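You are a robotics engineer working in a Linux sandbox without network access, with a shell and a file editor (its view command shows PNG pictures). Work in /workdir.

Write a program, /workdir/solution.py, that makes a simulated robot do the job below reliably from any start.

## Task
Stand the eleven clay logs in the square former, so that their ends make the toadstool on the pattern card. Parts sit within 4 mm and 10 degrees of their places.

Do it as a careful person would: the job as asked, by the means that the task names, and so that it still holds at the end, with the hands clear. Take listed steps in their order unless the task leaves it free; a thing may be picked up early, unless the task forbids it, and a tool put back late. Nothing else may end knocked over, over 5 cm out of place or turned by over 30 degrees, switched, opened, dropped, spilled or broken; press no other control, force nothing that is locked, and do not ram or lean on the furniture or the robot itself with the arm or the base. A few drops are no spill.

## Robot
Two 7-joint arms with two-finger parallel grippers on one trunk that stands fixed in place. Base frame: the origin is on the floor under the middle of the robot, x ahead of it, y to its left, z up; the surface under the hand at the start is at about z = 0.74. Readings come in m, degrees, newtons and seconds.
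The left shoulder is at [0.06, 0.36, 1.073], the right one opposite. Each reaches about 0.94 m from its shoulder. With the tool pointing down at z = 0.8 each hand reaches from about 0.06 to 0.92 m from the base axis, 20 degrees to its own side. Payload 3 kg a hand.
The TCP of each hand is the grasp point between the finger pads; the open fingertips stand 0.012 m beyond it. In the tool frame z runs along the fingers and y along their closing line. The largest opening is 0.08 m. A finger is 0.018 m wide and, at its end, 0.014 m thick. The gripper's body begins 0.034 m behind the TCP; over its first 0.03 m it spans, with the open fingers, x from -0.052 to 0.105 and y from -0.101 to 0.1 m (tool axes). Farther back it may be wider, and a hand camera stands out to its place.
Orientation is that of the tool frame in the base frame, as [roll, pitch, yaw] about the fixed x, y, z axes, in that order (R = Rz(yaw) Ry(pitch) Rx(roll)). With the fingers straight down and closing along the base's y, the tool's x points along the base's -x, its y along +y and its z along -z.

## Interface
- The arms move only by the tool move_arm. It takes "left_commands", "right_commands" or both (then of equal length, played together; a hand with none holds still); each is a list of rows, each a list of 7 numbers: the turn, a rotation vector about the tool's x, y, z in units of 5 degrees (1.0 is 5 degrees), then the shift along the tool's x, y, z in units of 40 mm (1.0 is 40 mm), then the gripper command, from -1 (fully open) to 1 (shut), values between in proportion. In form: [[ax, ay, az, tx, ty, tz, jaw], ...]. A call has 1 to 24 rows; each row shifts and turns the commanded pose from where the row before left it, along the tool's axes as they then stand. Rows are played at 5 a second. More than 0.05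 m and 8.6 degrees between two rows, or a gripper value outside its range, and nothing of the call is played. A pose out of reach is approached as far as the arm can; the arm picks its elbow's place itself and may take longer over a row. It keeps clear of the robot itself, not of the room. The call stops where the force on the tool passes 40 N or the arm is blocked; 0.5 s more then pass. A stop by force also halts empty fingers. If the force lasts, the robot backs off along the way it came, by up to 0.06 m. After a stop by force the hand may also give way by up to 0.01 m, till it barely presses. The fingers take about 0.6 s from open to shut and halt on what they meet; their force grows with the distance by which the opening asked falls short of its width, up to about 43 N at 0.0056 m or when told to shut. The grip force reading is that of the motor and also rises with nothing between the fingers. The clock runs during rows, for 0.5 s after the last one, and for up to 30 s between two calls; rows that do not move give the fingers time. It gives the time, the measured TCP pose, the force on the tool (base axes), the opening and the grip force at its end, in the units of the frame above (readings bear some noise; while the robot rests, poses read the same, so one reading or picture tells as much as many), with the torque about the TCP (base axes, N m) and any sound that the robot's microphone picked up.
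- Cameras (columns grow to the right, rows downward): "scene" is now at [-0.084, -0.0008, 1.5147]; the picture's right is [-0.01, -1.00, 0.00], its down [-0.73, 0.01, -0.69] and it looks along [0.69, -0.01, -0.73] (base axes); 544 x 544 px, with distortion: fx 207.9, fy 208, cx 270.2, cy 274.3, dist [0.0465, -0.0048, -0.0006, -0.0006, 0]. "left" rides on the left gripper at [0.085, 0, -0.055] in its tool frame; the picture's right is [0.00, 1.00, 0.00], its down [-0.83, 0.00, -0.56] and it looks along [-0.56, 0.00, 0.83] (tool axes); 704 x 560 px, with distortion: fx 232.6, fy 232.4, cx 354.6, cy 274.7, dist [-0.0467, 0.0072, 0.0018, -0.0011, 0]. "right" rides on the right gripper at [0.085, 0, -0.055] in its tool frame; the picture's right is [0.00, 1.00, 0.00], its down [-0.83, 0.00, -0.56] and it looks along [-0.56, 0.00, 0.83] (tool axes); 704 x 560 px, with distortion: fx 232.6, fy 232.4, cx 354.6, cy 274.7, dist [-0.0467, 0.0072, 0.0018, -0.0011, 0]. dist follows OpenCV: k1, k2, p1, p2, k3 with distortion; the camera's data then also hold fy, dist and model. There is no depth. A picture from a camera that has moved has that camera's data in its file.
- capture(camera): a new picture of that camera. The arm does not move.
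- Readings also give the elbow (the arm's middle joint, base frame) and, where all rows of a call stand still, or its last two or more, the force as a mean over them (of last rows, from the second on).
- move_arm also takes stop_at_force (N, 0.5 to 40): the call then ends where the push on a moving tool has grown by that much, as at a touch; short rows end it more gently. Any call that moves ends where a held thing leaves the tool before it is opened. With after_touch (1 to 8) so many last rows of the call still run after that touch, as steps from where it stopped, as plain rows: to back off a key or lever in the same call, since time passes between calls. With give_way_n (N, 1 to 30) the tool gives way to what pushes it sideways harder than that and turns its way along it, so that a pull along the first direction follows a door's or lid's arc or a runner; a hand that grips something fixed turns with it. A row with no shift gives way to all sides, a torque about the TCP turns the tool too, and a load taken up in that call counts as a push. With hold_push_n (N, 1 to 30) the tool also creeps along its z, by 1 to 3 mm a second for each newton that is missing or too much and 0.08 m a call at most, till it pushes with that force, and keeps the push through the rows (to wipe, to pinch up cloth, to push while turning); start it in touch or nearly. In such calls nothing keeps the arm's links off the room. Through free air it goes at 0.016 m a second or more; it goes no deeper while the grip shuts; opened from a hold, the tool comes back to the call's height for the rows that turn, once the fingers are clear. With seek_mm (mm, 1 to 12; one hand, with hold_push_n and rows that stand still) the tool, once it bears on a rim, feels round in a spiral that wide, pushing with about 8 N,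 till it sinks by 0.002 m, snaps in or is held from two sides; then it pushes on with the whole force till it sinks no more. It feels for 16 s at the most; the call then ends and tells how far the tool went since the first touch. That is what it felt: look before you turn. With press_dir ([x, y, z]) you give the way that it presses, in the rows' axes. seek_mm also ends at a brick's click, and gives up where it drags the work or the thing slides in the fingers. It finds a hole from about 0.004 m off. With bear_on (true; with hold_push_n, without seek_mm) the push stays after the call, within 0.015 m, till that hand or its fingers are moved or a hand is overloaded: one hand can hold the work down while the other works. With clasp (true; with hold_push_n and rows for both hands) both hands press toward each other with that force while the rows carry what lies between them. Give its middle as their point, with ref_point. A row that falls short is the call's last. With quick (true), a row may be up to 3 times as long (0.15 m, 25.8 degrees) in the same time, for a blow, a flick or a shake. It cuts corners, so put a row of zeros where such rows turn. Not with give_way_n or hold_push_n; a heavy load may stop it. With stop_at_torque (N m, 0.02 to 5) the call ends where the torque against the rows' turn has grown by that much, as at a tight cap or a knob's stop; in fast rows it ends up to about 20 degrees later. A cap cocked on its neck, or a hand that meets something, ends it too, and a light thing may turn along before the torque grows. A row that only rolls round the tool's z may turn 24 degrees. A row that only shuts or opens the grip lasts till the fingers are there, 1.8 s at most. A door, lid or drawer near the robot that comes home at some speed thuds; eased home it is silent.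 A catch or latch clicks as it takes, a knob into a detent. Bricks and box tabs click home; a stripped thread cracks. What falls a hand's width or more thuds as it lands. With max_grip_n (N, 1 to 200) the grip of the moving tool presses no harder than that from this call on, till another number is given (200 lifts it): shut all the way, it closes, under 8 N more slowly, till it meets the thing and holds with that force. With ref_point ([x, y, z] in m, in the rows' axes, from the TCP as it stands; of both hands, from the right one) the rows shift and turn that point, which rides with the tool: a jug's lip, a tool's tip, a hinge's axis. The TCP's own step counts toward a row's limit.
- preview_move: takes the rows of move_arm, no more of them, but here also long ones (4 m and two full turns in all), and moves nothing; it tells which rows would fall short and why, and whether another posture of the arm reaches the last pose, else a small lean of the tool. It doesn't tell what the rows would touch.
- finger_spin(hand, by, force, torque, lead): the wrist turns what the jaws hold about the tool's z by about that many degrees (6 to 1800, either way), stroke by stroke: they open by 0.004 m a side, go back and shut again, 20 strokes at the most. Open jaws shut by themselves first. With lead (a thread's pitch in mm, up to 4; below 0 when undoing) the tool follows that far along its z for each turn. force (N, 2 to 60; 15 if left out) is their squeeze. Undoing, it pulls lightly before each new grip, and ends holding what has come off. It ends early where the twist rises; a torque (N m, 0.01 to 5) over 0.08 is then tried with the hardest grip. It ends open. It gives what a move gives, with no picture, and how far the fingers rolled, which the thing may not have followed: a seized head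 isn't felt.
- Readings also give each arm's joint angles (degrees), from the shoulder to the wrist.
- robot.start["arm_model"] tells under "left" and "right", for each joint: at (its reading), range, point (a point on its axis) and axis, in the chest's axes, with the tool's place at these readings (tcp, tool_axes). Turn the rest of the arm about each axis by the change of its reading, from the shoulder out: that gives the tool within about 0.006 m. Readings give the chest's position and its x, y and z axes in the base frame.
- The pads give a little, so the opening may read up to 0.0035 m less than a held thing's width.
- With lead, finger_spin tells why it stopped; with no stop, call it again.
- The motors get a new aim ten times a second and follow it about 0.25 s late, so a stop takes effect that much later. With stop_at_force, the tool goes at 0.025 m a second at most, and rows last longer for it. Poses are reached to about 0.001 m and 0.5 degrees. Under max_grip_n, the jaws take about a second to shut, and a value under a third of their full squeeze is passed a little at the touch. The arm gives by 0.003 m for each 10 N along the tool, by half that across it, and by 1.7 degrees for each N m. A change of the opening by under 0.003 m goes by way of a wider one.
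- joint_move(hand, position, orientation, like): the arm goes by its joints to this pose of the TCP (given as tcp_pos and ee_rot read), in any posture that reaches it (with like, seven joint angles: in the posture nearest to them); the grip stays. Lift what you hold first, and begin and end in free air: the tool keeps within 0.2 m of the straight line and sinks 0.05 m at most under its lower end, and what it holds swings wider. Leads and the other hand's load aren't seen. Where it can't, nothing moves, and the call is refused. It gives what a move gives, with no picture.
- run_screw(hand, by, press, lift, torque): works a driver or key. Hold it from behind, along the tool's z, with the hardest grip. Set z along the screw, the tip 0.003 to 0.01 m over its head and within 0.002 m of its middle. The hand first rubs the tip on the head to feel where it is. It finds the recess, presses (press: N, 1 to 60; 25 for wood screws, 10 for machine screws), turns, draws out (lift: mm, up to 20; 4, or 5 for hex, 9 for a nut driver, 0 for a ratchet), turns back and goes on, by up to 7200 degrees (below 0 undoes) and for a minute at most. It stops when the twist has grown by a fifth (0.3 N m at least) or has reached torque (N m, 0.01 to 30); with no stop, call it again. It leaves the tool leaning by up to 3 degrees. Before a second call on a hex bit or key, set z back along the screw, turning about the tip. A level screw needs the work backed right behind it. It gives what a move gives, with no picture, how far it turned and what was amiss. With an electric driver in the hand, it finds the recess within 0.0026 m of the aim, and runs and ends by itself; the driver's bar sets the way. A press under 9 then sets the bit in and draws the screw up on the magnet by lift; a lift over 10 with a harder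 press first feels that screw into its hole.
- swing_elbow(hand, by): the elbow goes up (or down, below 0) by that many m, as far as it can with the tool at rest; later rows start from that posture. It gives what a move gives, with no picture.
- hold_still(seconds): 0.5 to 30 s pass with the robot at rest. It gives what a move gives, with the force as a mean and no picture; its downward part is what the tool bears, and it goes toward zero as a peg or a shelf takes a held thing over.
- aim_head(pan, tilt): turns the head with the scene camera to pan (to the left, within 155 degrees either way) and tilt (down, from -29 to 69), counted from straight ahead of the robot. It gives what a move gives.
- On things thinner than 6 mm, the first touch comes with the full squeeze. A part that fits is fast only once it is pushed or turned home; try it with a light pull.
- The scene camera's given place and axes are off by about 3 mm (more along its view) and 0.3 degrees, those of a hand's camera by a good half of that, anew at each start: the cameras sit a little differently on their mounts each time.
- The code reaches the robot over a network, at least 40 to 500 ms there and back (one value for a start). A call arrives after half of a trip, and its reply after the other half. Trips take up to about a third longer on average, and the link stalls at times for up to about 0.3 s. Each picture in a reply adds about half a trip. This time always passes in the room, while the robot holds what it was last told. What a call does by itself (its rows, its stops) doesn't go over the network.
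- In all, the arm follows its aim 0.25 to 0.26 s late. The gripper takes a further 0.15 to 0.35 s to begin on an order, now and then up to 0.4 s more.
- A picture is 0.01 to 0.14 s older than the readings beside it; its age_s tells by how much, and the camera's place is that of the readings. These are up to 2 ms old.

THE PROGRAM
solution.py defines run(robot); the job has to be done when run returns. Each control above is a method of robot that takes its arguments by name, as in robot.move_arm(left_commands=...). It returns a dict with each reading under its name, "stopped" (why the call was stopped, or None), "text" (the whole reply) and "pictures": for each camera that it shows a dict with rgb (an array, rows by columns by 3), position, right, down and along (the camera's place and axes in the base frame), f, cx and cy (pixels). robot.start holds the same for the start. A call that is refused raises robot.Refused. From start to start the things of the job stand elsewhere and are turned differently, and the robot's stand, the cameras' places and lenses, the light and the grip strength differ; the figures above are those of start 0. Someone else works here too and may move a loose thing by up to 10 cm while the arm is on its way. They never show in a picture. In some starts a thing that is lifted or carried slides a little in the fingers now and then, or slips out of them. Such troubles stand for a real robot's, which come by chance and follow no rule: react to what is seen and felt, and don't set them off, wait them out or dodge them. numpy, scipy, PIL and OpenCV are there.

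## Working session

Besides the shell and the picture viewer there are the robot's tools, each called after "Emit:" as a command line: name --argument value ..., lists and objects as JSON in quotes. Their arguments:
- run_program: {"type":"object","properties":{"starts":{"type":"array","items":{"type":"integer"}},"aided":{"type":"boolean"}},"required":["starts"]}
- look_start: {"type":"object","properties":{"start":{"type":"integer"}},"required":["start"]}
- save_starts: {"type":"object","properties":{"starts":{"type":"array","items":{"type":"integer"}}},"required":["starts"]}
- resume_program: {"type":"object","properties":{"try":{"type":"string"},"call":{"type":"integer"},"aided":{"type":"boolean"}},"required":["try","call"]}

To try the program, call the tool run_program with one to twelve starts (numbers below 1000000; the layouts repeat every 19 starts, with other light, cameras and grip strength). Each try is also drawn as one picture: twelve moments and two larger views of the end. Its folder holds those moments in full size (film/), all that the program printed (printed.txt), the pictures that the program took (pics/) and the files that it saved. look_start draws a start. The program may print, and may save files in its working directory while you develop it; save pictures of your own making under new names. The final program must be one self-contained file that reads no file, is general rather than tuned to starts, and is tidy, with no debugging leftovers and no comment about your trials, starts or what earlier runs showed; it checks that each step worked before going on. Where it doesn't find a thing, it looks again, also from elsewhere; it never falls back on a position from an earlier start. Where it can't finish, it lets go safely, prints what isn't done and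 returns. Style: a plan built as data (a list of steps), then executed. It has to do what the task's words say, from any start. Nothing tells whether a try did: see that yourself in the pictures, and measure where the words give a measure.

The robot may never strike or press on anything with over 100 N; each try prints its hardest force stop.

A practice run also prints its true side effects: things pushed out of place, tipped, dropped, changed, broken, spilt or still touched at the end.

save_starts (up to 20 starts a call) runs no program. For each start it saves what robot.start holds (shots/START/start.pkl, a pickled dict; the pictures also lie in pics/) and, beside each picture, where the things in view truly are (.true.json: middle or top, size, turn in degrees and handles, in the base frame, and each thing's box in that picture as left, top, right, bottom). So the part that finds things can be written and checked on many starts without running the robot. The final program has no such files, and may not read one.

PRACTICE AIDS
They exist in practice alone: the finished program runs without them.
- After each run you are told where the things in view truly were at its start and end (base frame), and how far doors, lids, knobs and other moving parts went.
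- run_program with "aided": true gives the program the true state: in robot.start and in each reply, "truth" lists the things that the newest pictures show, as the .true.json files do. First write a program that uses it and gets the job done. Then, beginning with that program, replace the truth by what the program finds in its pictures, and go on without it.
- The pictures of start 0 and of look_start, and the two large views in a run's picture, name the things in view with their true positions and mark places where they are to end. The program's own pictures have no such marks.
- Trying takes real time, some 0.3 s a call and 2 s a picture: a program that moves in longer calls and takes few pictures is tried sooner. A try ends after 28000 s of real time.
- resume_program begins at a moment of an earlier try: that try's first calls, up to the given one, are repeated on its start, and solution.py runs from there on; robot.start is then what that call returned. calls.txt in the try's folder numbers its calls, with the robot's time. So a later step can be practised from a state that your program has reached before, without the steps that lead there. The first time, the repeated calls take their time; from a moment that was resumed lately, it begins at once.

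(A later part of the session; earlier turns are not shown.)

```bash
cd /workdir; cat src/70_job.py
```

```text
# ---------------------------------------------------------------- what is known, and how it is found out

FOUND, SURE = 0.45, 0.65  # the share of a thing's edges that the pictures bear out
NOTHING = 1 * MM  # an opening of shut fingers with nothing between them

# Where the right hand looks from (x, y, z, heading, pitch); the left hand mirrors it. Each round looks from elsewhere.
LOOKOUTS = [
    [(0.52, -0.33, 1.0, 0, 0), (0.58, -0.19, 0.94, -40, -15), (0.64, -0.10, 0.93, 60, -20), (0.56, -0.08, 0.96, 5, 10)],
    [(0.46, -0.25, 0.97, -30, -20), (0.44, -0.08, 0.96, 30, -20), (0.62, -0.02, 0.96, -20, -10), (0.64, -0.24, 0.97, 15, -15)],
]
PARKED = (0.57, -0.55, 1.02, 0, 0)


class Trouble(Exception):
    """A step did not work, and is to be planned again from what is known now."""


def lookout(arm, x, y, z, heading, pitch):
    return tool_pose((x, -arm.side * y, z), -arm.side * heading * DEG, pitch * DEG)


class Bench:
    """The things on the table, as far as the hands' cameras have shown them."""

    def __init__(self, robot):
        self.arms = [Arm(robot, hand) for hand in HANDS]
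        self.rounds = itertools.cycle(LOOKOUTS)
        self.card = self.furniture = self.former = self.busy = self.holder = self.held = None
        self.logs, self.lost, self.hemmed_in = {}, {}, set()
        self.facing_chosen = False

    def home(self, name, offset=(0, 0), height=FLOOR):
        return self.former.pose @ flat_pose(*(SHAPES[name].home + offset), height, 0)

    def over_former(self, log):
        return np.abs(apply(inverse(self.former.pose), middle_of(log))[:2]).max() < OUTER

    def packed(self, log):
        return stands(log) and self.over_former(log)

    def near_home(self, name, shift, rotation):
        return name in self.logs and not apart(self.home(name), self.logs[name].pose, shift, rotation)

    def in_cell(self, name):
        return self.near_home(name, 6 * MM, 15 * DEG) and self.logs[name].pose[2, 3] < TABLE + FLOOR + 2.5 * MM

    def strays(self):
        return [name for name, log in self.logs.items()
                if (self.over_former(log) or name in self.hemmed_in) and not self.in_cell(name)]

    def things(self):
        return [thing for thing in (self.former, self.held, *self.logs.values()) if thing]

    def room(self, without=None):
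        return Room(self.furniture, [self.former] + [log for name, log in self.logs.items() if name != without])

    def before_card(self, points):
        behind, aside = np.moveaxis((points - self.card.pose[:2, 3]) @ self.card.pose[:2, :2], -1, 0)
        return behind < np.where(np.abs(aside) < CARD_WIDTH / 2, 0, 0.1)

    def forget(self, name):
        if name in self.logs:
            self.lost[name] = self.logs.pop(name)

    # Moving the hands

    def move(self, arm, *poses, **options):
        reached = arm.move(*poses, **options)
        if "left the tool" in str(arm.stopped):
            arm.move(arm.aim, rest=15)  # the fingers take this long to shut
        if self.held and self.holder.opening < NOTHING:
            log, self.held = self.held, None
            self.lost[log.shape.name] = Thing(log.shape, self.holder.pose @ log.pose)
            raise Trouble(f"the {log.shape.name} log slipped out of the fingers")
        return reached

    def load(self, arm):
        return self.held if arm is self.holder else None

    def open_unless_holding(self, arm):
        if not self.load(arm):
            arm.asked_opening = MAX_OPENING

    def go_to(self, arm, goal):
        way = free_way(arm, arm.aim, goal, self.room(), self.load(arm)) if self.former else [goal]
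        return self.move(arm, *way, rest=3)

    def park(self, arm):
        goal = lookout(arm, *PARKED)
        self.go_to(arm, goal)
        if apart(arm.pose, goal, 50 * MM, math.inf):
            raise Trouble(f"the {arm.hand} hand did not get out of the way")
        if arm.twist > 30 * DEG:
            arm.untwist()

    def use(self, arm):
        """Only one arm is over the table at a time."""
        for other in self.arms:
            if other is not arm and self.busy in (other, None):
                self.park(other)
        self.busy = arm
        if arm.twist > 100 * DEG and not self.held:
            self.park(arm)

    def travel(self, arm, goal):
        self.use(arm)
        arrived = self.go_to(arm, goal)
        if not arrived and not arm.stopped:
            self.park(arm)
            arrived = self.go_to(arm, goal)
        if not arrived:
            raise Trouble(f"the {arm.hand} hand did not arrive")

    # Looking

    def look_from(self, arm, pose):
        self.use(arm)
        self.open_unless_holding(arm)
        self.go_to(arm, pose)
        return arm.look()

    def look_around(self):
        arms, places = sorted(self.arms, key=lambda arm: arm is not self.busy), next(self.rounds)
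        return [self.look_from(arm, lookout(arm, *place)) for arm in arms for place in places]

    def look_at(self, spot):
        """Close views of a spot on the table from several sides; what is known there is measured again."""
        point, room = np.r_[spot[:2], TABLE + 25 * MM], self.room()
        options = [(arm, viewpoints(arm, point, room)) for arm in self.arms]
        arm, poses = max(options, key=lambda pair: np.std([pose[:2, 3] for pose in pair[1]] or [0], axis=0).sum()
                         + 0.01 * (pair[0] is self.busy) + 0.05 * pair[0].side * spot[1])
        views = [self.look_from(arm, pose) for pose in poses]
        self.review(views)
        return views

    def survey(self):
        views = self.look_around()
        evidence = Evidence(views, WORKSPACE, 4 * MM)
        card_match, card_poses = evidence.search(card_probes(), angles(13, 2, -12))[0]
        if card_match < 0.6:
            raise Trouble("the pattern card is not to be seen")
        self.card = Thing(CARD, card_poses[0])
        block_match, block_poses = evidence.search(block_probes(), angles(180, 10))[0]
        block, former = Thing(BLOCK, block_poses[0]), self.search_former(views, WORKSPACE)
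        fit([self.card, block], views, (), (12, 8, 5, 3))
        fit([former], views, (), (5, 3, 1.5), calibrate=True)
        if former.score < 0.35:
            raise Trouble("the former is not to be seen")
        self.former, self.furniture = former, furniture(self.card, block if block_match > 0.45 else None)
        for names in (["yellow", "brown", "cream", "dark green", "light green"], list(SHAPES)):
            self.logs = find_standing(names, views, [former], self.before_card)
            fit(self.things(), views, (), (6, 4, 2.5, 1.5), calibrate=True)
        for name, shape in SHAPES.items():
            if self.logs.setdefault(name, Thing(shape, former.pose)).score < SURE:
                self.forget(name)

    def search_former(self, views, area, facing=0.0):
        places = Evidence(views, area, 4 * MM).search(former_probes(), facing + angles(45, 6, -45), 3, self.before_card)
        return best_former([poses[0] for _, poses in places], views, [self.held] if self.held else [], (14, 8, 5, 3))

    def check_former(self, views):
        """Measure the former again, and look for it if it is gone; the logs in it go along.

        One side of a wall is easily taken for the other, so it counts as moved only where that fits clearly better.
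        """
        before, stayed = self.former.pose, Thing(FORMER, self.former.pose)
        fit([stayed], views, self.things(), (2.5, 1.5), SEATED)
        aside = [before @ flat_pose(*step, 0, 0) for step in square(3 * MM) if len(views) > 1]
        moved = best_former([before, *aside], views, self.things(), (7, 4, 2.5))
        if max(stayed.score, moved.score) < FOUND:
            around = before[:2, 3] + np.array([(-0.2, -0.2), (0.2, 0.2)])
            moved = max(moved, self.search_former(views, around, yaw_of(before)), key=lambda thing: thing.score)
        found = moved if moved.score > stayed.score + 0.1 else stayed
        left_the_spot = found.score < 0.35
        if left_the_spot:
            found = self.search_former(self.look_around(), WORKSPACE, yaw_of(before))
            if found.score < 0.35:
                raise Trouble("the former is not to be seen")
        inside = [log for log in (*self.logs.values(), *self.lost.values()) if self.over_former(log)]
        for log in inside:
            log.pose = found.pose @ inverse(before) @ log.pose
        self.former = found
        if left_the_spot or apart(before, found.pose, 6 * MM, 6 * DEG):
            self.facing_chosen &= bool(inside)
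            raise Trouble("the former has been moved")

    def measure(self, log, views, closely):
        """The log as the views show it, about where it was; closely, or when in doubt, with other guesses too."""
        others = self.things() + [other for other in self.lost.values() if self.packed(other)]
        if self.packed(log):
            steps = [*stacked(square(2.2 * MM), 0), *(UP * rise * MM for rise in (0, 4, 8, 13, 22) if len(views) > 1)]
            method, guesses = best_packed, [shifted(self.home(log.shape.name), step) for step in steps]
        elif abs(log.shape.lowest(log.pose) - TABLE) < 0.01 * MM:
            method, guesses = best_fit, [log.pose @ flat_pose(0, 0, 0, yaw) for yaw in angles(360, 30, 30) if stands(log)]
        else:
            method, guesses = partial(best_fit, doubt=LOOSE), []
        found = method(log.shape, [log.pose], views, others)
        if guesses and (closely or found.score < SURE):
            other = method(log.shape, guesses, views, others)
            found = other if other.score > found.score + 0.03 else found
        return found

    def review(self, views, closely=None):
        """Measure again what the views show well, and forget the logs that are not where they were.

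        One view cannot tell for sure which way round a log stands that has been moved.
        """
        def shown(thing):
            near = [view for view in views if np.linalg.norm(view.eye - thing.pose[:3, 3]) < 0.3]
            return sum(share_seen(view, thing, self.things()) for view in near) > 0.3

        if shown(self.former):
            self.check_former(views)
        for name, log in list(self.logs.items()):
            if name == closely or shown(log) and (len(views) > 1 or not self.over_former(log)):
                found = self.measure(log, views, name == closely)
                if found.score < FOUND or (len(views) == 1 and apart(log.pose, found.pose, 6 * MM, 10 * DEG)):
                    self.forget(name)
                else:
                    self.logs[name] = found

    def identify(self, colour, spot, views):
        """Tells whether a lost log of this colour is at the spot, in whatever way it has come to lie."""
        lost = [log for log in self.lost.values() if log.shape.colour == colour and len(views) > 1]
        fits = [self.measure(log, views, True) for log in lost
                if self.packed(log) and np.linalg.norm(log.pose[:2, 3] - spot[:2]) < FLANGE]
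        if lost and all(log.score < SURE for log in fits):
            hull = Hull(colour, spot, views, self.things())
            fits += [fit_anyhow(log.shape, log.pose, hull, views, self.things()) for log in lost if hull.strength > 0.15]
        for log in sorted(fits, key=lambda log: -log.score):
            if log.score > FOUND and all(other.shape.gaps(other.pose, middle_of(log)[None]) > 0 for other in self.logs.values()):
                self.logs[log.shape.name] = log
                del self.lost[log.shape.name]
                if log.shape.flip is not None and stands(log) and not self.over_former(log):
                    self.tell_ends(log)
                return True
        return False

    def tell_ends(self, log):
        """Which end is up, where both are almost alike, shows only in close views from straight above."""
        def score(pose):
            trials = [log.moved(pose) for _ in views]
            for trial, view in zip(trials, views):
                fit([trial], [view], self.things(), (7, 4, 2.5, 1.5, 1.5), SCALED)
            return sum(trial.score for trial in trials)

        options = [(arm, overheads(arm, log.pose[:3, 3] + UP * 0.125, self.room())) for arm in self.arms]
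        arm, poses = max(options, key=lambda pair: (len(pair[1]), pair[0] is self.busy))
        views = [self.look_from(arm, pose) for pose in poses]
        log.pose = max(log.pose, log.shape.other_way_up(log.pose), key=score)

    def patches(self, colour, views, last):
        """Spots where the views show the colour and no known log explains it, the likeliest first."""
        def allowed(points):
            unexplained = [np.linalg.norm(points - middle_of(log)[:2], axis=-1) > 20 * MM
                           for log in self.logs.values() if log.shape.colour == colour]
            return np.all([self.before_card(points), np.abs(points[..., 1] - self.card.pose[1, 3]) < 0.47, *unexplained], axis=0)

        evidence, spots = Evidence(views, WORKSPACE, 4 * MM), []
        places = [(match, poses[0][:2, 3]) for height in (8 * MM, 24 * MM)
                  for match, poses in evidence.search(patch_probes(colour, height), [0], 5, allowed) if match > 0.25]
        for _, spot in sorted(places, key=lambda place: 2 * np.linalg.norm(place[1] - last) - place[0]):
            if all(np.linalg.norm(spot - other) > 30 * MM for other in spots):
                spots.append(spot)
        return spots[:3]

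    def find_lost(self):
        """Look for a lost log where it was last, then around there, then all over the table."""
        name, log = next(iter(self.lost.items()))
        colour, last = log.shape.colour, self.former.pose[:2, 3] if self.over_former(log) else middle_of(log)[:2]
        views = self.look_at(last)
        if self.identify(colour, last, views):
            return
        for look in (lambda: views, self.look_around):
            if any(self.identify(colour, spot, self.look_at(spot)) for spot in self.patches(colour, look(), last)):
                return
        raise Trouble(f"the {name} log is not to be seen")

    def check_held(self, view):
        """Measure the log in the fingers, where it may have slid or swung. Tells whether it has not swung."""
        def best(swings, doubt):
            pads = pose_of(position=UP * PAD_END)
            trials = [self.held.moved(shifted(pads @ pose_of(turn((0, swing, 0))) @ inverse(pads) @ self.held.pose,
                                              -view.tool[2, :3] * slide * MM)) for swing in swings for slide in (0, 2, 4, 6)]
            for trial in trials:
                fit([trial], [view], self.things(), (4, 2.5, 1.5), doubt)
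            return max(trials, key=lambda trial: trial.score)

        straight, swung = best([0], IN_FINGERS), best([-3 * DEG, 3 * DEG], SWUNG)
        found = swung if swung.score > straight.score + 0.05 else straight
        self.held = found if found.score > FOUND else self.held.moved(self.held.pose)
        return lean_of(inverse(straight.pose) @ found.pose) < 2 * DEG
```

```bash
cd /workdir; cat src/80_work.py
```

```text
# ---------------------------------------------------------------- handling the logs

SQUEEZE = 20
UPRIGHT = np.eye(4)


def alike(one, other):
    return one.arm is other.arm and not apart(one.tool, other.tool, 6 * MM, 10 * DEG)


class Job(Bench):
    def __init__(self, robot):
        super().__init__(robot)
        self.holds = {name: for_arms(upright_holds(shape), self.arms) for name, shape in SHAPES.items()}
        self.turning = cache(lambda name: Turning(SHAPES[name], self.arms))
        self.tried = {name: [] for name in SHAPES}
        self.entries, self.draws = Counter(), Counter()
        self.shift = None
        self.approved = False

    # Choosing

    def room_to_pick(self, name):
        return self.room(without=name if stands(self.logs[name]) else None)

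    def costs(self, name, pose, room):
        """What each hold costs on the log at this pose. One that has been tried on it before costs more."""
        return cache(lambda hold: cost_at(hold, pose, room)[0] + 0.7 * sum(alike(hold, other) for other in self.tried[name]) ** 2)

    def picking(self, name):
        return self.costs(name, self.logs[name].pose, self.room_to_pick(name))

    def placing(self, name):
        cost = self.costs(name, self.home(name, height=FLOOR + 8 * MM), Room(self.furniture, [self.former]))
        return lambda hold: cost(hold) + 15 * (not hold.firm)

    def route(self, name):
        """The cost of the best way for a standing log into the former, its hold there, and whether that can pick it too."""
        holds, picking, placing = [(hold.cost, hold) for hold in self.holds[name]], self.picking(name), self.placing(name)
        placed, hold = cheapest(holds, placing)
        relayed = RELAY_COST + cheapest(holds, picking)[0] + placed
        cost, direct = cheapest(holds, lambda hold: picking(hold) + placing(hold), relayed)
        return (cost, direct, True) if cost < relayed else (relayed, hold, False)

    def choose_facing(self):
        """The former is square, so the picture may face any of its sides: take the one that suits the arms."""
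        start, options = self.former.pose, []
        for yaw in angles(360, 90):
            self.former.pose = start @ flat_pose(0, 0, 0, yaw)
            cost = sum(min(self.route(name)[0], 60) for name, log in self.logs.items() if stands(log))
            options.append((cost - 3 * self.former.pose[0, 1], self.former.pose))
        self.former.pose, self.facing_chosen = cheapest(options)[1], True

    def shifts(self, name, then=()):
        """The moves on the table that can be made with the log as it stands or lies, each with its cost."""
        log = self.logs[name]
        if stands(log):
            return [(hold.cost, Shift(hold, UPRIGHT, UPRIGHT, then)) for hold in self.holds[name]]
        return [*self.turning(name).shifts(log.pose), *rough_shifts(log, self.former, self.arms)]

    def blockers(self, name):
        """The few logs that keep the hand from a good hold on this one."""
        def blocking(shift):
            return [other for other, room in rooms.items() if cost_at(shift.hold, log.pose, room)[0] == math.inf]

        def cost(shift):
            alone = cost_at(shift.hold, log.pose, bare)[0]
            return alone + RELAY_COST * len(blocking(shift)) if alone < math.inf else alone

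        log = self.logs[name]
        bare = Room(self.furniture, [self.former] + [log] * (not stands(log)))
        rooms = {other: Room(self.furniture[:0], [thing]) for other, thing in self.logs.items() if other != name}
        shift = cheapest(self.shifts(name), cost)[1]
        return blocking(shift) if shift else []

    def free_spot(self, shift, start, room, away=(0, 0)):
        """A free place on the table where the hold can put the log down and a following one can take it up."""
        def way(spot):
            step, rotation = np.linalg.norm(difference(start, spot @ shift.put), axis=1)
            return shift.hold.arm.strain(spot @ shift.put @ shift.hold.tool) + 5 * step + 0.2 * rotation

        def use(spot):
            onward = cheapest([(hold.cost, hold) for hold in shift.then], lambda hold: cost_at(hold, spot @ shift.rest, room)[0])
            return (onward[0] if shift.then else 0) + cost_at(shift.hold, spot @ shift.put, room)[0]

        places = itertools.product(np.arange(0.46, 0.73, 0.025), self.card.pose[1, 3] + np.arange(-0.18, 0.19, 0.03))
        spots = [flat_pose(*place, TABLE, yaw) for place in places
                 if np.linalg.norm(room.points[:, :2] - place, axis=1).min() > 0.06 and math.dist(place, away) > 0.16
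                 for yaw in angles(360, 30)]
        return cheapest(((way(spot), spot) for spot in spots), use)[1]

    def entry(self, shape, gap):
        """The least offset from its place at which a log passes the logs in the former by this gap."""
        skins = [apply(log.pose, log.shape.skin) for log in self.logs.values() if self.over_former(log)]
        points = np.vstack([np.zeros(3), *skins])
        offsets = [level(angle)[:2] * radius * MM for radius in range(17) for angle in angles(360, 15)]
        return min(offsets, key=lambda offset: 0.1 * np.linalg.norm(offset)
                   - min(shape.gaps(self.home(shape.name, offset), points).min(), gap))

    # Taking and letting go

    def pick(self, name, shift):
        hold, arm, log = shift.hold, shift.hold.arm, self.logs[name]
        tool, self.approved = log.pose @ hold.tool, False
        self.use(arm)
        arm.asked_opening = cost_at(hold, log.pose, self.room_to_pick(name))[1]
        hover = max(25 * MM, TABLE + LOG_TOPS + 8 * MM - tool[2, 3] + hand_depth(-tool[2, :3], arm.asked_opening))
        self.tried[name].append(hold)
        self.travel(arm, raised(tool, hover))
        self.review([arm.look()], closely=name)
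        if self.lost:
            raise Trouble(f"the {next(iter(self.lost))} log is not as it was")
        log = self.logs[name]
        tool = log.pose @ hold.tool
        if self.room_to_pick(name).clearance(arm, tool, arm.asked_opening) < 0.5 * MM:
            raise Trouble(f"the fingers have no room at the {name} log")
        if arm.move(raised(tool, hover - 13 * MM), tool, stop_at_force=5):
            arm.settle(tool, 1 * MM, stop_at_force=5)
        if apart(arm.pose, tool, 3 * MM, 3 * DEG):
            self.back_off(arm, name, f"the fingers met something at the {name} log")
        miss = difference(hold.tool, inverse(log.pose) @ arm.pose)[0] @ hold.tool[:3, :3]
        opening = arm.asked_opening
        arm.set_opening(0, max_grip_n=SQUEEZE)
        if not max(hold.width - 3.2 * MM if hold.firm else hold.width / 2, NOTHING) < arm.opening < hold.width + 2.5 * MM:
            arm.set_opening(opening)
            self.back_off(arm, name, f"the {name} log is not as wide in the fingers as it should be")
        del self.logs[name]
        self.hemmed_in.discard(name)
        self.draws[name] = 0
        self.held = Thing(log.shape, shifted(inverse(hold.tool), -miss * (1, 0, 1)), held=True)
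        self.holder, self.shift = arm, shift

    def back_off(self, arm, name, why):
        arm.move(raised(arm.aim, 40 * MM))
        self.forget(name)
        raise Trouble(why)

    def let_go(self, resting):
        """Open the fingers a little, lift the hand off the log, and see how it stands."""
        arm, name = self.holder, self.held.shape.name
        arm.set_opening(arm.opening + 7 * MM)
        self.logs[name], self.held = Thing(SHAPES[name], resting), None
        if self.shift.hold not in self.holds[name]:
            arm.move(raised(arm.aim, 50 * MM))
            return self.forget(name)
        arm.move(raised(arm.aim, 20 * MM), rest=0)
        arm.asked_opening = MAX_OPENING
        arm.move(raised(arm.aim, 15 * MM), rest=4)
        return self.review([arm.look()], closely=name)

    def put_down(self, spot):
        arm, put = self.holder, spot @ self.shift.put
        self.travel(arm, raised(put, LOG_TOPS) @ inverse(self.held.pose))
        self.check_held(arm.look())
        tool = put @ inverse(self.held.pose)
        if self.move(arm, raised(tool, 4 * MM), stop_at_force=4):
            self.move(arm, raised(tool, -3 * MM), step=1 * MM, stop_at_force=2)
        elif arm.pose[2, 3] > tool[2, 3] + 10 * MM:
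            self.furniture = np.vstack([self.furniture, spot[:3, 3]])
            raise Trouble("something is in the way on the table")
        self.let_go(spot @ self.shift.rest)

    def put_aside(self):
        spot = self.free_spot(self.shift, self.holder.pose @ self.held.pose, self.room())
        if spot is None:
            raise Trouble("there is no free place on the table")
        self.put_down(spot)

    def let_down(self):
        """The last resort: lower the log where the hand is, and let go when it touches."""
        arm = self.holder
        self.move(arm, raised(arm.aim, TABLE - arm.aim[2, 3]), stop_at_force=4)
        self.let_go(arm.pose @ self.held.pose)

    def move_on_table(self, name, then=(), away=(0, 0)):
        """Take a log and put it down in a free place, a step nearer to standing. Tells whether there was a way."""
        log, picking, room, shifts = self.logs[name], self.picking(name), self.room(without=name), self.shifts(name, then)
        for _ in range(12):
            shift = cheapest(shifts, lambda shift: picking(shift.hold))[1]
            if not shift:
                break
            hold, spot = shift.hold, self.free_spot(shift, log.pose, room, away)
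            if spot is not None:
                take, put = log.pose @ hold.tool, spot @ shift.put @ hold.tool
                self.use(hold.arm)
                if hold.arm.can_follow(free_way(hold.arm, hold.arm.aim, take, room) + free_way(hold.arm, take, put, room)):
                    self.pick(name, shift)
                    self.put_down(spot)
                    return True
            shifts = [(cost, other) for cost, other in shifts if not alike(other.hold, hold)]
        return False

    def draw(self, name, hold, goal):
        """With shut fingertips on its top, press a log down and draw it along to the goal."""
        arm, log, self.approved = hold.arm, self.logs[name], False
        tool, end = log.pose @ hold.tool, goal @ hold.tool
        self.draws[name] += 1
        self.use(arm)
        arm.asked_opening = 0
        self.travel(arm, raised(tool, 12 * MM))
        arm.move(raised(tool, end[2, 3] - tool[2, 3] - 2 * MM), step=1.5 * MM, stop_at_force=10)
        arm.move(shifted(arm.aim, (end - tool)[:3, 3] * (1, 1, 0)), step=1 * MM, stop_at_force=12)
        arm.move(raised(arm.aim, 20 * MM))
        log.pose = goal
        self.forget(name)

    def draw_out(self, name):
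        """Draw a lying log along to where a hold has room for it. Tells whether there was a way."""
        def leeway(pose):
            return min(log.shape.gaps(pose, room.points).min(), FORMER.gaps(self.former.pose, apply(pose, log.shape.skin)).min())

        def grip(pose):
            return cheapest(shifts, lambda shift: cost_at(shift.hold, pose, room)[0])[0]

        log, room, shifts = self.logs[name], self.room(without=name), self.shifts(name)
        ways = [[shifted(log.pose, level(angle) * along) for along in np.linspace(0, length, 8)]
                for angle in angles(360, 30) for length in (12 * MM, 40 * MM, 90 * MM)]
        least = min(leeway(log.pose), 2 * MM) - 1 * MM
        ways = [(grip(way[-1]) + 50 * way[-1][0, 3], way) for way in ways if min(map(leeway, way)) > least]
        for cost, way in sorted(ways, key=lambda pair: pair[0]):
            hold = cheapest(touches(log, self.arms), lambda hold: max(cost_at(hold, pose, room)[0] for pose in way))[1]
            if hold and cost < math.inf:
                self.draw(name, hold, raised(way[-1], -2 * MM))
                return True
        return False

    def make_room(self, name):
        """Draw a log that no hold reaches into the open, or move away one that is in the way. Tells whether there was a way."""
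        log = self.logs[name]
        return (not stands(log) and self.draws[name] < 4 and self.draw_out(name)
                or any(self.move_on_table(other, away=log.pose[:2, 3]) for other in self.blockers(name)))

    # In the former

    def set_in(self):
        """Lower the held log past its neighbours' tops well clear of them, slide it inward, and lower it past the rim."""
        arm, shape, name = self.holder, self.held.shape, self.held.shape.name
        setbacks = min(self.entries[name], 2)
        self.entries[name] += 1
        entry = self.entry(shape, (5 + setbacks) * MM)
        corners, wall = shape.outline + shape.home, INNER - (1.2 + 0.3 * setbacks) * MM
        off_walls = (wall - corners.max(0)).clip(max=0) - (wall + corners.min(0)).clip(max=0)

        def tool(offset, height):
            return self.home(name, offset, height) @ inverse(self.held.pose)

        def look():
            view = arm.look()
            straight = self.check_held(view)
            self.check_former([view])
            if self.held.score < FOUND or (not straight and setbacks < 2):
                raise Trouble(f"the {name} log has moved in the fingers")

        def lower(what, *poses, **options):
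            if not self.move(arm, *poses, stop_at_force=3, **options):
                for other in [other for other, log in self.logs.items() if self.over_former(log)][-1:]:
                    self.forget(other)
                raise Trouble(f"the {name} log met {what}")

        self.travel(arm, tool(entry, LOG_TOPS + 8 * MM))
        look()
        lower("something above the rim", tool(entry, LOG_TOPS + 3 * MM), tool(entry, RIM + 4 * MM),
              tool(off_walls, RIM + 4 * MM), step=3 * MM, rest=3)
        look()
        lower("the rim", tool(off_walls, RIM + 3 * MM))
        arm.settle(tool(off_walls, RIM + 3 * MM), 0.7 * MM, stop_at_force=3)
        lower("the rim", tool(off_walls, RIM - 4 * MM), step=1.2 * MM, rest=0)
        room = self.room()
        height = next((height for height in np.arange(FLOOR - 0.5 * MM, RIM - 8 * MM, 0.5 * MM)
                       if all(room.clearance(arm, tool((0, 0), height), arm.opening + gap) > 1 * MM for gap in (0, 7 * MM))),
                      RIM - 8 * MM)
        seat = tool((0, 0), height)
        self.move(arm, tool((0, 0), RIM - 8 * MM), seat, step=2 * MM, stop_at_force=3)
        if arm.pose[2, 3] > seat[2, 3] + 2.5 * MM:
            self.move(arm, seat, step=1.5 * MM, stop_at_force=8)
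        self.let_go(self.home(name))
        if not self.near_home(name, 2.5 * MM, 6 * DEG) or self.logs[name].score < 0.75:
            self.forget(name)

    def press_home(self, name):
        pose, room = raised(self.logs[name].pose, 10 * MM), self.room()
        holds = [(hold.cost, replace(hold, tool=raised(hold.tool, GRIP_DEPTH), width=0)) for hold in self.holds[name]]
        hold = cheapest(holds, lambda hold: cost_at(hold, pose, room)[0])[1]
        if not hold:
            raise Trouble(f"no hand reaches the top of the {name} log")
        self.draw(name, hold, self.home(name))

    # The steps of the plan

    def free_strays(self):
        strays = sorted(self.strays(), key=lambda name: -middle_of(self.logs[name])[2])
        if self.near_home(strays[0], RIM - FLOOR - 4 * MM, 12 * DEG) and self.draws[strays[0]] < 2:
            self.press_home(strays[0])
        elif not any(map(self.move_on_table, strays)) and not any(map(self.make_room, strays)):
            raise Trouble(f"no grip reaches the {strays[0]} log")

    def advance(self, name):
        """Put the log into the former if one hold can do it, or else make the next move on the way there."""
        _, hold, direct = self.route(name) if stands(self.logs[name]) else (0, None, False)
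        if direct:
            self.pick(name, Shift(hold, UPRIGHT, UPRIGHT, [hold]))
            self.set_in()
        elif stands(self.logs[name]) and not hold:
            raise Trouble(f"no hand reaches the place of the {name} log")
        elif not self.move_on_table(name, [hold] if hold else []):
            self.hemmed_in.add(name)
            raise Trouble(f"the {name} log is hemmed in")

    def inspect(self):
        """Measure the whole picture from several sides, and press home a log that is out by much."""
        self.look_at(self.former.pose[:2, 3])
        if self.lost or self.strays():
            return
        worst = max(SHAPES, key=lambda name: np.linalg.norm(difference(self.home(name), self.logs[name].pose)[0]))
        if not self.near_home(worst, 3.4 * MM, math.inf) and self.draws[worst] < 2:
            return self.press_home(worst)
        off = [name for name in SHAPES if not self.near_home(name, 4 * MM, 10 * DEG)]
        if off:
            raise Trouble("out of place: " + ", ".join(off))
        self.approved = True

    def withdraw(self):
        for arm in [self.busy] if self.busy else self.arms:
            self.open_unless_holding(arm)
            self.park(arm)
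        self.busy = None


# ---------------------------------------------------------------- the plan

# From the middle outward, so that each log has an open side to come in from.
ORDER = ["brown", "large red", "cream", "small red", "medium red", "small blue", "large blue",
         "dark green", "light green", "yellow", "curved blue"]


@dataclass(frozen=True)
class Step:
    aim: str
    done: Callable
    act: Callable
    tries: int


def make_plan(job):
    return [
        Step("have no log in the fingers", lambda: not job.held, job.put_aside, 4),
        Step("find the card and the former", lambda: job.former is not None, job.survey, 4),
        Step("know where every log is", lambda: not job.lost, job.find_lost, 3),
        Step("choose the side that the picture faces", lambda: job.facing_chosen, job.choose_facing, 1),
        Step("have no log astray in the former or hemmed in", lambda: not job.strays(), job.free_strays, 4),
        *(Step(f"stand the {name} log in its place", partial(job.in_cell, name), partial(job.advance, name), 9) for name in ORDER),
        Step("check the finished picture", lambda: job.approved, job.inspect, 2),
        Step("take the hands clear", lambda: job.busy is None, job.withdraw, 3),
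    ]


def execute(plan, refused, most_acts=150):
    """Work on the first step that is not done, so that what gets undone is done again, till a step has failed too often."""
    failures = Counter()
    for _ in range(most_acts):
        step = next((step for step in plan if not step.done()), None)
        if step is None or failures[step] == step.tries:
            break
        try:
            step.act()
        except (Trouble, refused) as trouble:
            failures[step] += 1
            print(f"Trying to {step.aim}: {trouble}.")
        if step.done():
            failures[step] = 0


def run(robot):
    job = Job(robot)
    plan = make_plan(job)
    execute(plan, robot.Refused)
    for step in (plan[0], replace(plan[0], act=job.let_down), plan[-1]):
        execute([step], robot.Refused)
    undone = [step.aim for step in plan if not step.done()]
    print("Not done: " + "; ".join(undone) + "." if undone else "The toadstool stands in the former.")
```

```bash
cd /workdir; cat src/30_view.py src/35_fit.py
```

```text
# ---------------------------------------------------------------- pictures and model fitting

OPPONENT = np.float32([[0.33, 0.33, 0.33], [0.8, -0.8, 0.0], [0.4, 0.4, -0.8]])
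SLOPE_FILTER = np.float32([[-0.027, -0.216, -0.484, 0, 0.484, 0.216, 0.027]])


def sample(image, pixels):
    """The image's values at a two-dimensional array of pixels."""
    return cv2.remap(image, np.float32(pixels), None, cv2.INTER_LINEAR, borderMode=cv2.BORDER_REPLICATE)


def camera_pose(picture):
    left, _, right = np.linalg.svd(np.array([picture["right"], picture["down"], picture["along"]], float).T)
    return pose_of(left @ right, picture["position"])


class Mount:
    """Where a hand's camera is said to sit on the tool, and where it is found to sit."""

    def __init__(self, stated):
        self.stated, self.pose = stated, stated.copy()


class View:
    def __init__(self, picture, tool, mount, opening):
        self.tool, self.mount = tool, mount
        self.fingers = hand_shape(opening)
        self.rgb = np.ascontiguousarray(picture["rgb"], np.uint8)
        self.focal = np.array([picture["f"], picture.get("fy", picture["f"])])
        self.centre = np.array([picture["cx"], picture["cy"]])
        self.dist = np.array(picture.get("dist", np.zeros(5)), float)
        self.size = np.array(self.rgb.shape[1::-1])
        self.maps = {}

    @property
    def camera(self):
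        return self.tool @ self.mount.pose

    @property
    def eye(self):
        return self.camera[:3, 3]

    def project(self, points):
        """Pixels of points; those behind or far beside the camera land far outside the picture."""
        local = apply(inverse(self.camera), points)
        depth = np.maximum(local[..., 2], 1e-4)
        x, y = local[..., 0] / depth, local[..., 1] / depth
        k1, k2, p1, p2, k3 = self.dist
        r2 = np.minimum(x * x + y * y, 5.0)
        radial = 1 + r2 * (k1 + r2 * (k2 + r2 * k3))
        cx, cy = x.clip(-2.3, 2.3), y.clip(-2.3, 2.3)
        bent = np.stack([x * radial + 2 * p1 * cx * cy + p2 * (r2 + 2 * cx * cx),
                         y * radial + 2 * p2 * cx * cy + p1 * (r2 + 2 * cy * cy)], -1)
        return (bent * self.focal + self.centre).clip(-5000, 5000)

    def rays(self, pixels):
        matrix = np.array([[self.focal[0], 0, self.centre[0]], [0, self.focal[1], self.centre[1]], [0, 0, 1]])
        flat = cv2.undistortPointsIter(np.float64(pixels).reshape(-1, 1, 2), matrix, self.dist, None, None, (1, 20, 0))
        return np.c_[flat[:, 0], np.ones(len(flat))] @ self.camera[:3, :3].T

    def inside(self, pixels, border=4):
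        columns, rows = pixels[..., 0], pixels[..., 1]
        return (np.minimum(columns, rows) > border) & (columns < self.size[0] - 1 - border) & (rows < self.size[1] - 1 - border)

    @cached_property
    def clear(self):
        """1 where the hand does not hide the room."""
        grid = np.stack(np.meshgrid(*(np.arange(1.5, length, 4) for length in self.size)), -1)
        hidden = self.fingers.hides(self.tool, self.eye, self.eye + 0.3 * unit(self.rays(grid)), 1.5 * MM)
        return cv2.resize(np.uint8(~hidden).reshape(grid.shape[:2]), self.rgb.shape[1::-1])

    def colour_map(self, colour):
        """How well each pixel matches the colour, from 0 to 255. Grey counts where it has edges."""
        if colour not in self.maps:
            levels = np.log(cv2.GaussianBlur(np.float32(self.rgb), (0, 0), 0.8) + 3)
            width, height = self.size
            palm = np.median(levels[height * 7 // 8::2, width // 6:-width // 6:2].reshape(-1, 3), axis=0)
            red, green, blue = cv2.split(levels - palm)
            redness, blueness, spread = TINTS[colour]
            red, blue = red - green, blue - green
            strength = ((red * redness + blue * blueness) / (redness ** 2 + blueness ** 2)).clip(SHEEN, 1)
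            stray = ((red - strength * redness) ** 2 + (blue - strength * blueness) ** 2) / spread ** 2
            match = np.exp(-stray.clip(max=4) ** 2)
            if colour == "red":
                match = np.maximum(match, ndimage.binary_fill_holes(match > 0.3))
            if colour == "grey":
                slope = np.hypot(*np.gradient(green))
                match = cv2.GaussianBlur(match * (slope / 0.03).clip(0, 1), (0, 0), 1.5)
            self.maps[colour] = np.uint8(match * 255)
        return self.maps[colour]

    def shows(self, colour, pixels):
        return sample(self.colour_map(colour), pixels) / np.float32(255)

    def sees(self, pixels):
        return self.inside(pixels) & (sample(self.clear, pixels) > 0)


@dataclass(eq=False)
class Thing:
    """A solid at a pose: in the base frame, or in the tool frame of the hand that holds it."""
    shape: Solid
    pose: np.ndarray
    held: bool = False
    score: float = 0.0

    def seen_from(self, view):
        return view.tool @ self.pose if self.held else self.pose

    def moved(self, pose):
        return Thing(self.shape, pose, self.held)


def stands(log):
    return lean_of(log.pose) < 6 * DEG


def middle_of(log):
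    return apply(log.pose, UP * LOG_HEIGHT / 2)


def top_of(log):
    """The point over the log's middle that is level with its highest corner."""
    return np.r_[middle_of(log)[:2], apply(log.pose, log.shape.corners)[:, 2].max()]


@dataclass
class Marks:
    """Points on a thing's edges as one view should show them."""
    points: np.ndarray
    pixels: np.ndarray
    normals: np.ndarray
    rim: np.ndarray
    bright: np.ndarray

    def only(self, keep):
        return Marks(*(values[keep] for values in vars(self).values()))


def may_overlap(view, one, other):
    sights = [apply(item.seen_from(view), item.shape.middle) - view.eye for item in (one, other)]
    spans = [math.asin(min(item.shape.radius / np.linalg.norm(sight), 1)) for item, sight in zip((one, other), sights)]
    return unit(sights[0]) @ unit(sights[1]) > math.cos(sum(spans))


def visible_marks(view, thing, others):
    shape, pose, eye = thing.shape, thing.seen_from(view), view.eye
    sight = unit(apply(inverse(pose), eye) - shape.points)
    one, other = (sight * shape.face).sum(1), (sight * shape.other_face).sum(1)
    points = apply(pose, shape.points)
    pixels = view.project(points)
    keep = np.flatnonzero((np.maximum(one, other) > 0.02) & view.inside(pixels))
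    blockers = [(shape, pose, -0.15 * MM)] * (len(shape.pieces) > 1) + [(view.fingers, view.tool, 0.6 * MM)]
    blockers += [(item.shape, item.seen_from(view), 0.2 * MM) for item in others
                 if item.shape is not shape and may_overlap(view, item, thing)]
    for solid, where, margin in blockers:
        if len(keep):
            keep = keep[~solid.hides(where, eye, points[keep], margin)]
    points, pixels, one, other = points[keep], pixels[keep], one[keep], other[keep]
    along = view.project(points + shape.tangents[keep] @ pose[:3, :3].T * 0.1 * MM) - pixels
    normals = unit(along)[:, ::-1] * (1, -1)
    faces = np.array([shape.face[keep], shape.other_face[keep]])
    seen, beyond = np.where((one > 0.02)[:, None], faces, faces[::-1])
    outward = beyond - seen * (seen * beyond).sum(1)[:, None]
    outward = view.project(points + outward @ pose[:3, :3].T * 0.1 * MM) - pixels
    normals *= np.where((normals * outward).sum(1) < 0, -1, 1)[:, None]
    marks = Marks(shape.points[keep], pixels, normals, np.minimum(one, other) < 0.02, shape.bright[keep])
    return marks.only(np.linalg.norm(along, axis=1) > 0.02)


def measure_edges(view, marks, reach):
    """For each mark, the offset in pixels to the clearest edge across it, and that edge's contrast."""
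    offsets = np.arange(-reach - 2, reach + 2.01, 0.5)
    lines = marks.pixels[:, None] + marks.normals[:, None] * offsets[None, :, None]
    along = (marks.normals[:, ::-1] * (1, -1))[:, None]
    profile = sum(np.float32(sample(view.rgb, lines + along * step)) for step in (-1, 0, 1)) / 3
    slope = cv2.filter2D(cv2.transform(profile, OPPONENT), -1, SLOPE_FILTER)
    slope[..., 0] *= np.where(marks.bright[:, None] & (slope[..., 0] > 0), 0.1, 1)
    contrast = np.sqrt(np.einsum("ijk,ijk->ij", slope, slope))
    peaks = (contrast >= np.roll(contrast, 1, 1)) & (contrast >= np.roll(contrast, -1, 1)) & (np.abs(offsets) <= reach)
    best = (contrast * peaks * np.exp(-0.5 * (offsets / reach) ** 2)).argmax(1).clip(1, len(offsets) - 2)
    rows = np.arange(len(best))
    low, top, high = (contrast[rows, best + k] for k in (-1, 0, 1))
    fine = (0.5 * (high - low) / np.maximum(2 * top - low - high, 1e-6)).clip(-0.5, 0.5)
    return offsets[best] + 0.5 * fine, top * peaks[rows, best]


# How far a thing may be from where it is thought to be: shifts, then turns, in its outer axes.
RESTING = np.array([1.0, 1.0, 1e-6, 1e-6, 1e-6, 1.0])
LOOSE = np.array([10 * MM] * 3 + [20 * DEG] * 3)
SEATED = np.array([1 * MM, 1 * MM, 1e-6, 1e-6, 1e-6, 2 * DEG])
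WEDGED = np.array([1 * MM, 1 * MM, 1 * MM, 1 * DEG, 1 * DEG, 2 * DEG])
SCALED = np.array([3 * MM] * 3 + [1e-6, 1e-6, 5 * DEG])
IN_FINGERS = np.array([0.5 * MM, 1 * MM, 2 * MM, 1 * DEG, 0.3 * DEG, 2 * DEG])
SWUNG = np.array([1 * MM, 1 * MM, 2 * MM, 2 * DEG, 6 * DEG, 2 * DEG])
MOUNT_DOUBT = np.array([2 * MM] * 3 + [0.2 * DEG] * 3)


def stiffness(doubt, lever):
    """What holds a pose where it is, when the doubt is about a point at this lever from its origin."""
    at_point = np.eye(6)
    at_point[:3, 3:] = np.cross(np.eye(3), lever).T
    return at_point.T * doubt ** -2.0 @ at_point


def fit(things, views, others=(), reaches=(5, 3, 1.5), doubt=RESTING, calibrate=False):
    """Move the things till their edges lie on those in the pictures, and score each by how many do.

    A held thing turns about the pads. With calibrate, the cameras' mounts are adjusted too.
    """
    mounts = list({id(view.mount): view.mount for view in views}.values()) if calibrate else []
    blocks = list(things) + mounts
    anchors = [thing.pose for thing in things] + [mount.stated for mount in mounts]
    springs = block_diag(*(stiffness(doubt, thing.held * (UP * PAD_END - thing.pose[:3, 3])) for thing in things),
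                         *[np.diag(MOUNT_DOUBT ** -2.0)] * len(mounts))
    blockers = list(things) + list(others)
    for reach in reaches:
        found = []
        for view, thing in itertools.product(views, things):
            marks = visible_marks(view, thing, blockers)
            if len(marks.points) > 3:
                offsets, contrast = measure_edges(view, marks, reach)
                weights = (contrast / 8).clip(0, 1) ** 2 * np.where(marks.rim, 1, thing.shape.crease_weight)
                found.append((view, thing, marks, marks.pixels + marks.normals * offsets[:, None], weights))
        for scale in (0.5 * reach, 0.3 * reach, 0.25 * reach):
            normal = springs.copy()
            pull = springs @ np.concatenate([np.concatenate(difference(block.pose, anchor))
                                             for block, anchor in zip(blocks, anchors)])
            for view, thing, marks, targets, weights in found:
                points = apply(thing.seen_from(view), marks.points)
                pixels = view.project(points[:, None] + np.vstack([np.zeros(3), np.eye(3) * 1e-5]))
                misses = ((targets - pixels[:, 0]) * marks.normals).sum(1)
                slopes = ((pixels[:, 1:] - pixels[:, :1]) * marks.normals[:, None]).sum(2) / 1e-5
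                in_tool, slopes_in_tool = apply(inverse(view.tool), points), slopes @ view.tool[:3, :3]
                terms = [(thing, in_tool, slopes_in_tool) if thing.held else (thing, points, slopes)]
                terms += [(view.mount, in_tool, -slopes_in_tool)] * calibrate
                columns = np.concatenate([6 * blocks.index(block) + np.arange(6) for block, _, _ in terms])
                jacobian = np.hstack([np.c_[slope, np.cross(at - block.pose[:3, 3], slope)] for block, at, slope in terms])
                weighted = jacobian.T * weights / (1 + (misses / scale) ** 2) ** 2
                normal[np.ix_(columns, columns)] += weighted @ jacobian
                pull[columns] += weighted @ misses
            for block, step in zip(blocks, np.linalg.solve(normal, pull).reshape(-1, 6)):
                block.pose = nudged(block.pose, step)
    for thing in things:
        hits = total = 0.0
        for view, _, marks, targets, weights in (entry for entry in found if entry[1] is thing):
            misses = ((targets - view.project(apply(thing.seen_from(view), marks.points))) * marks.normals).sum(1)
            worth = np.where(marks.rim, 1, thing.shape.crease_weight)
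            hits += (np.exp(-0.5 * (misses / (0.4 * reaches[-1])) ** 2) * (weights / worth * 8).clip(0, 1) * worth).sum()
            total += worth.sum()
        thing.score = hits / (total + 5)
```

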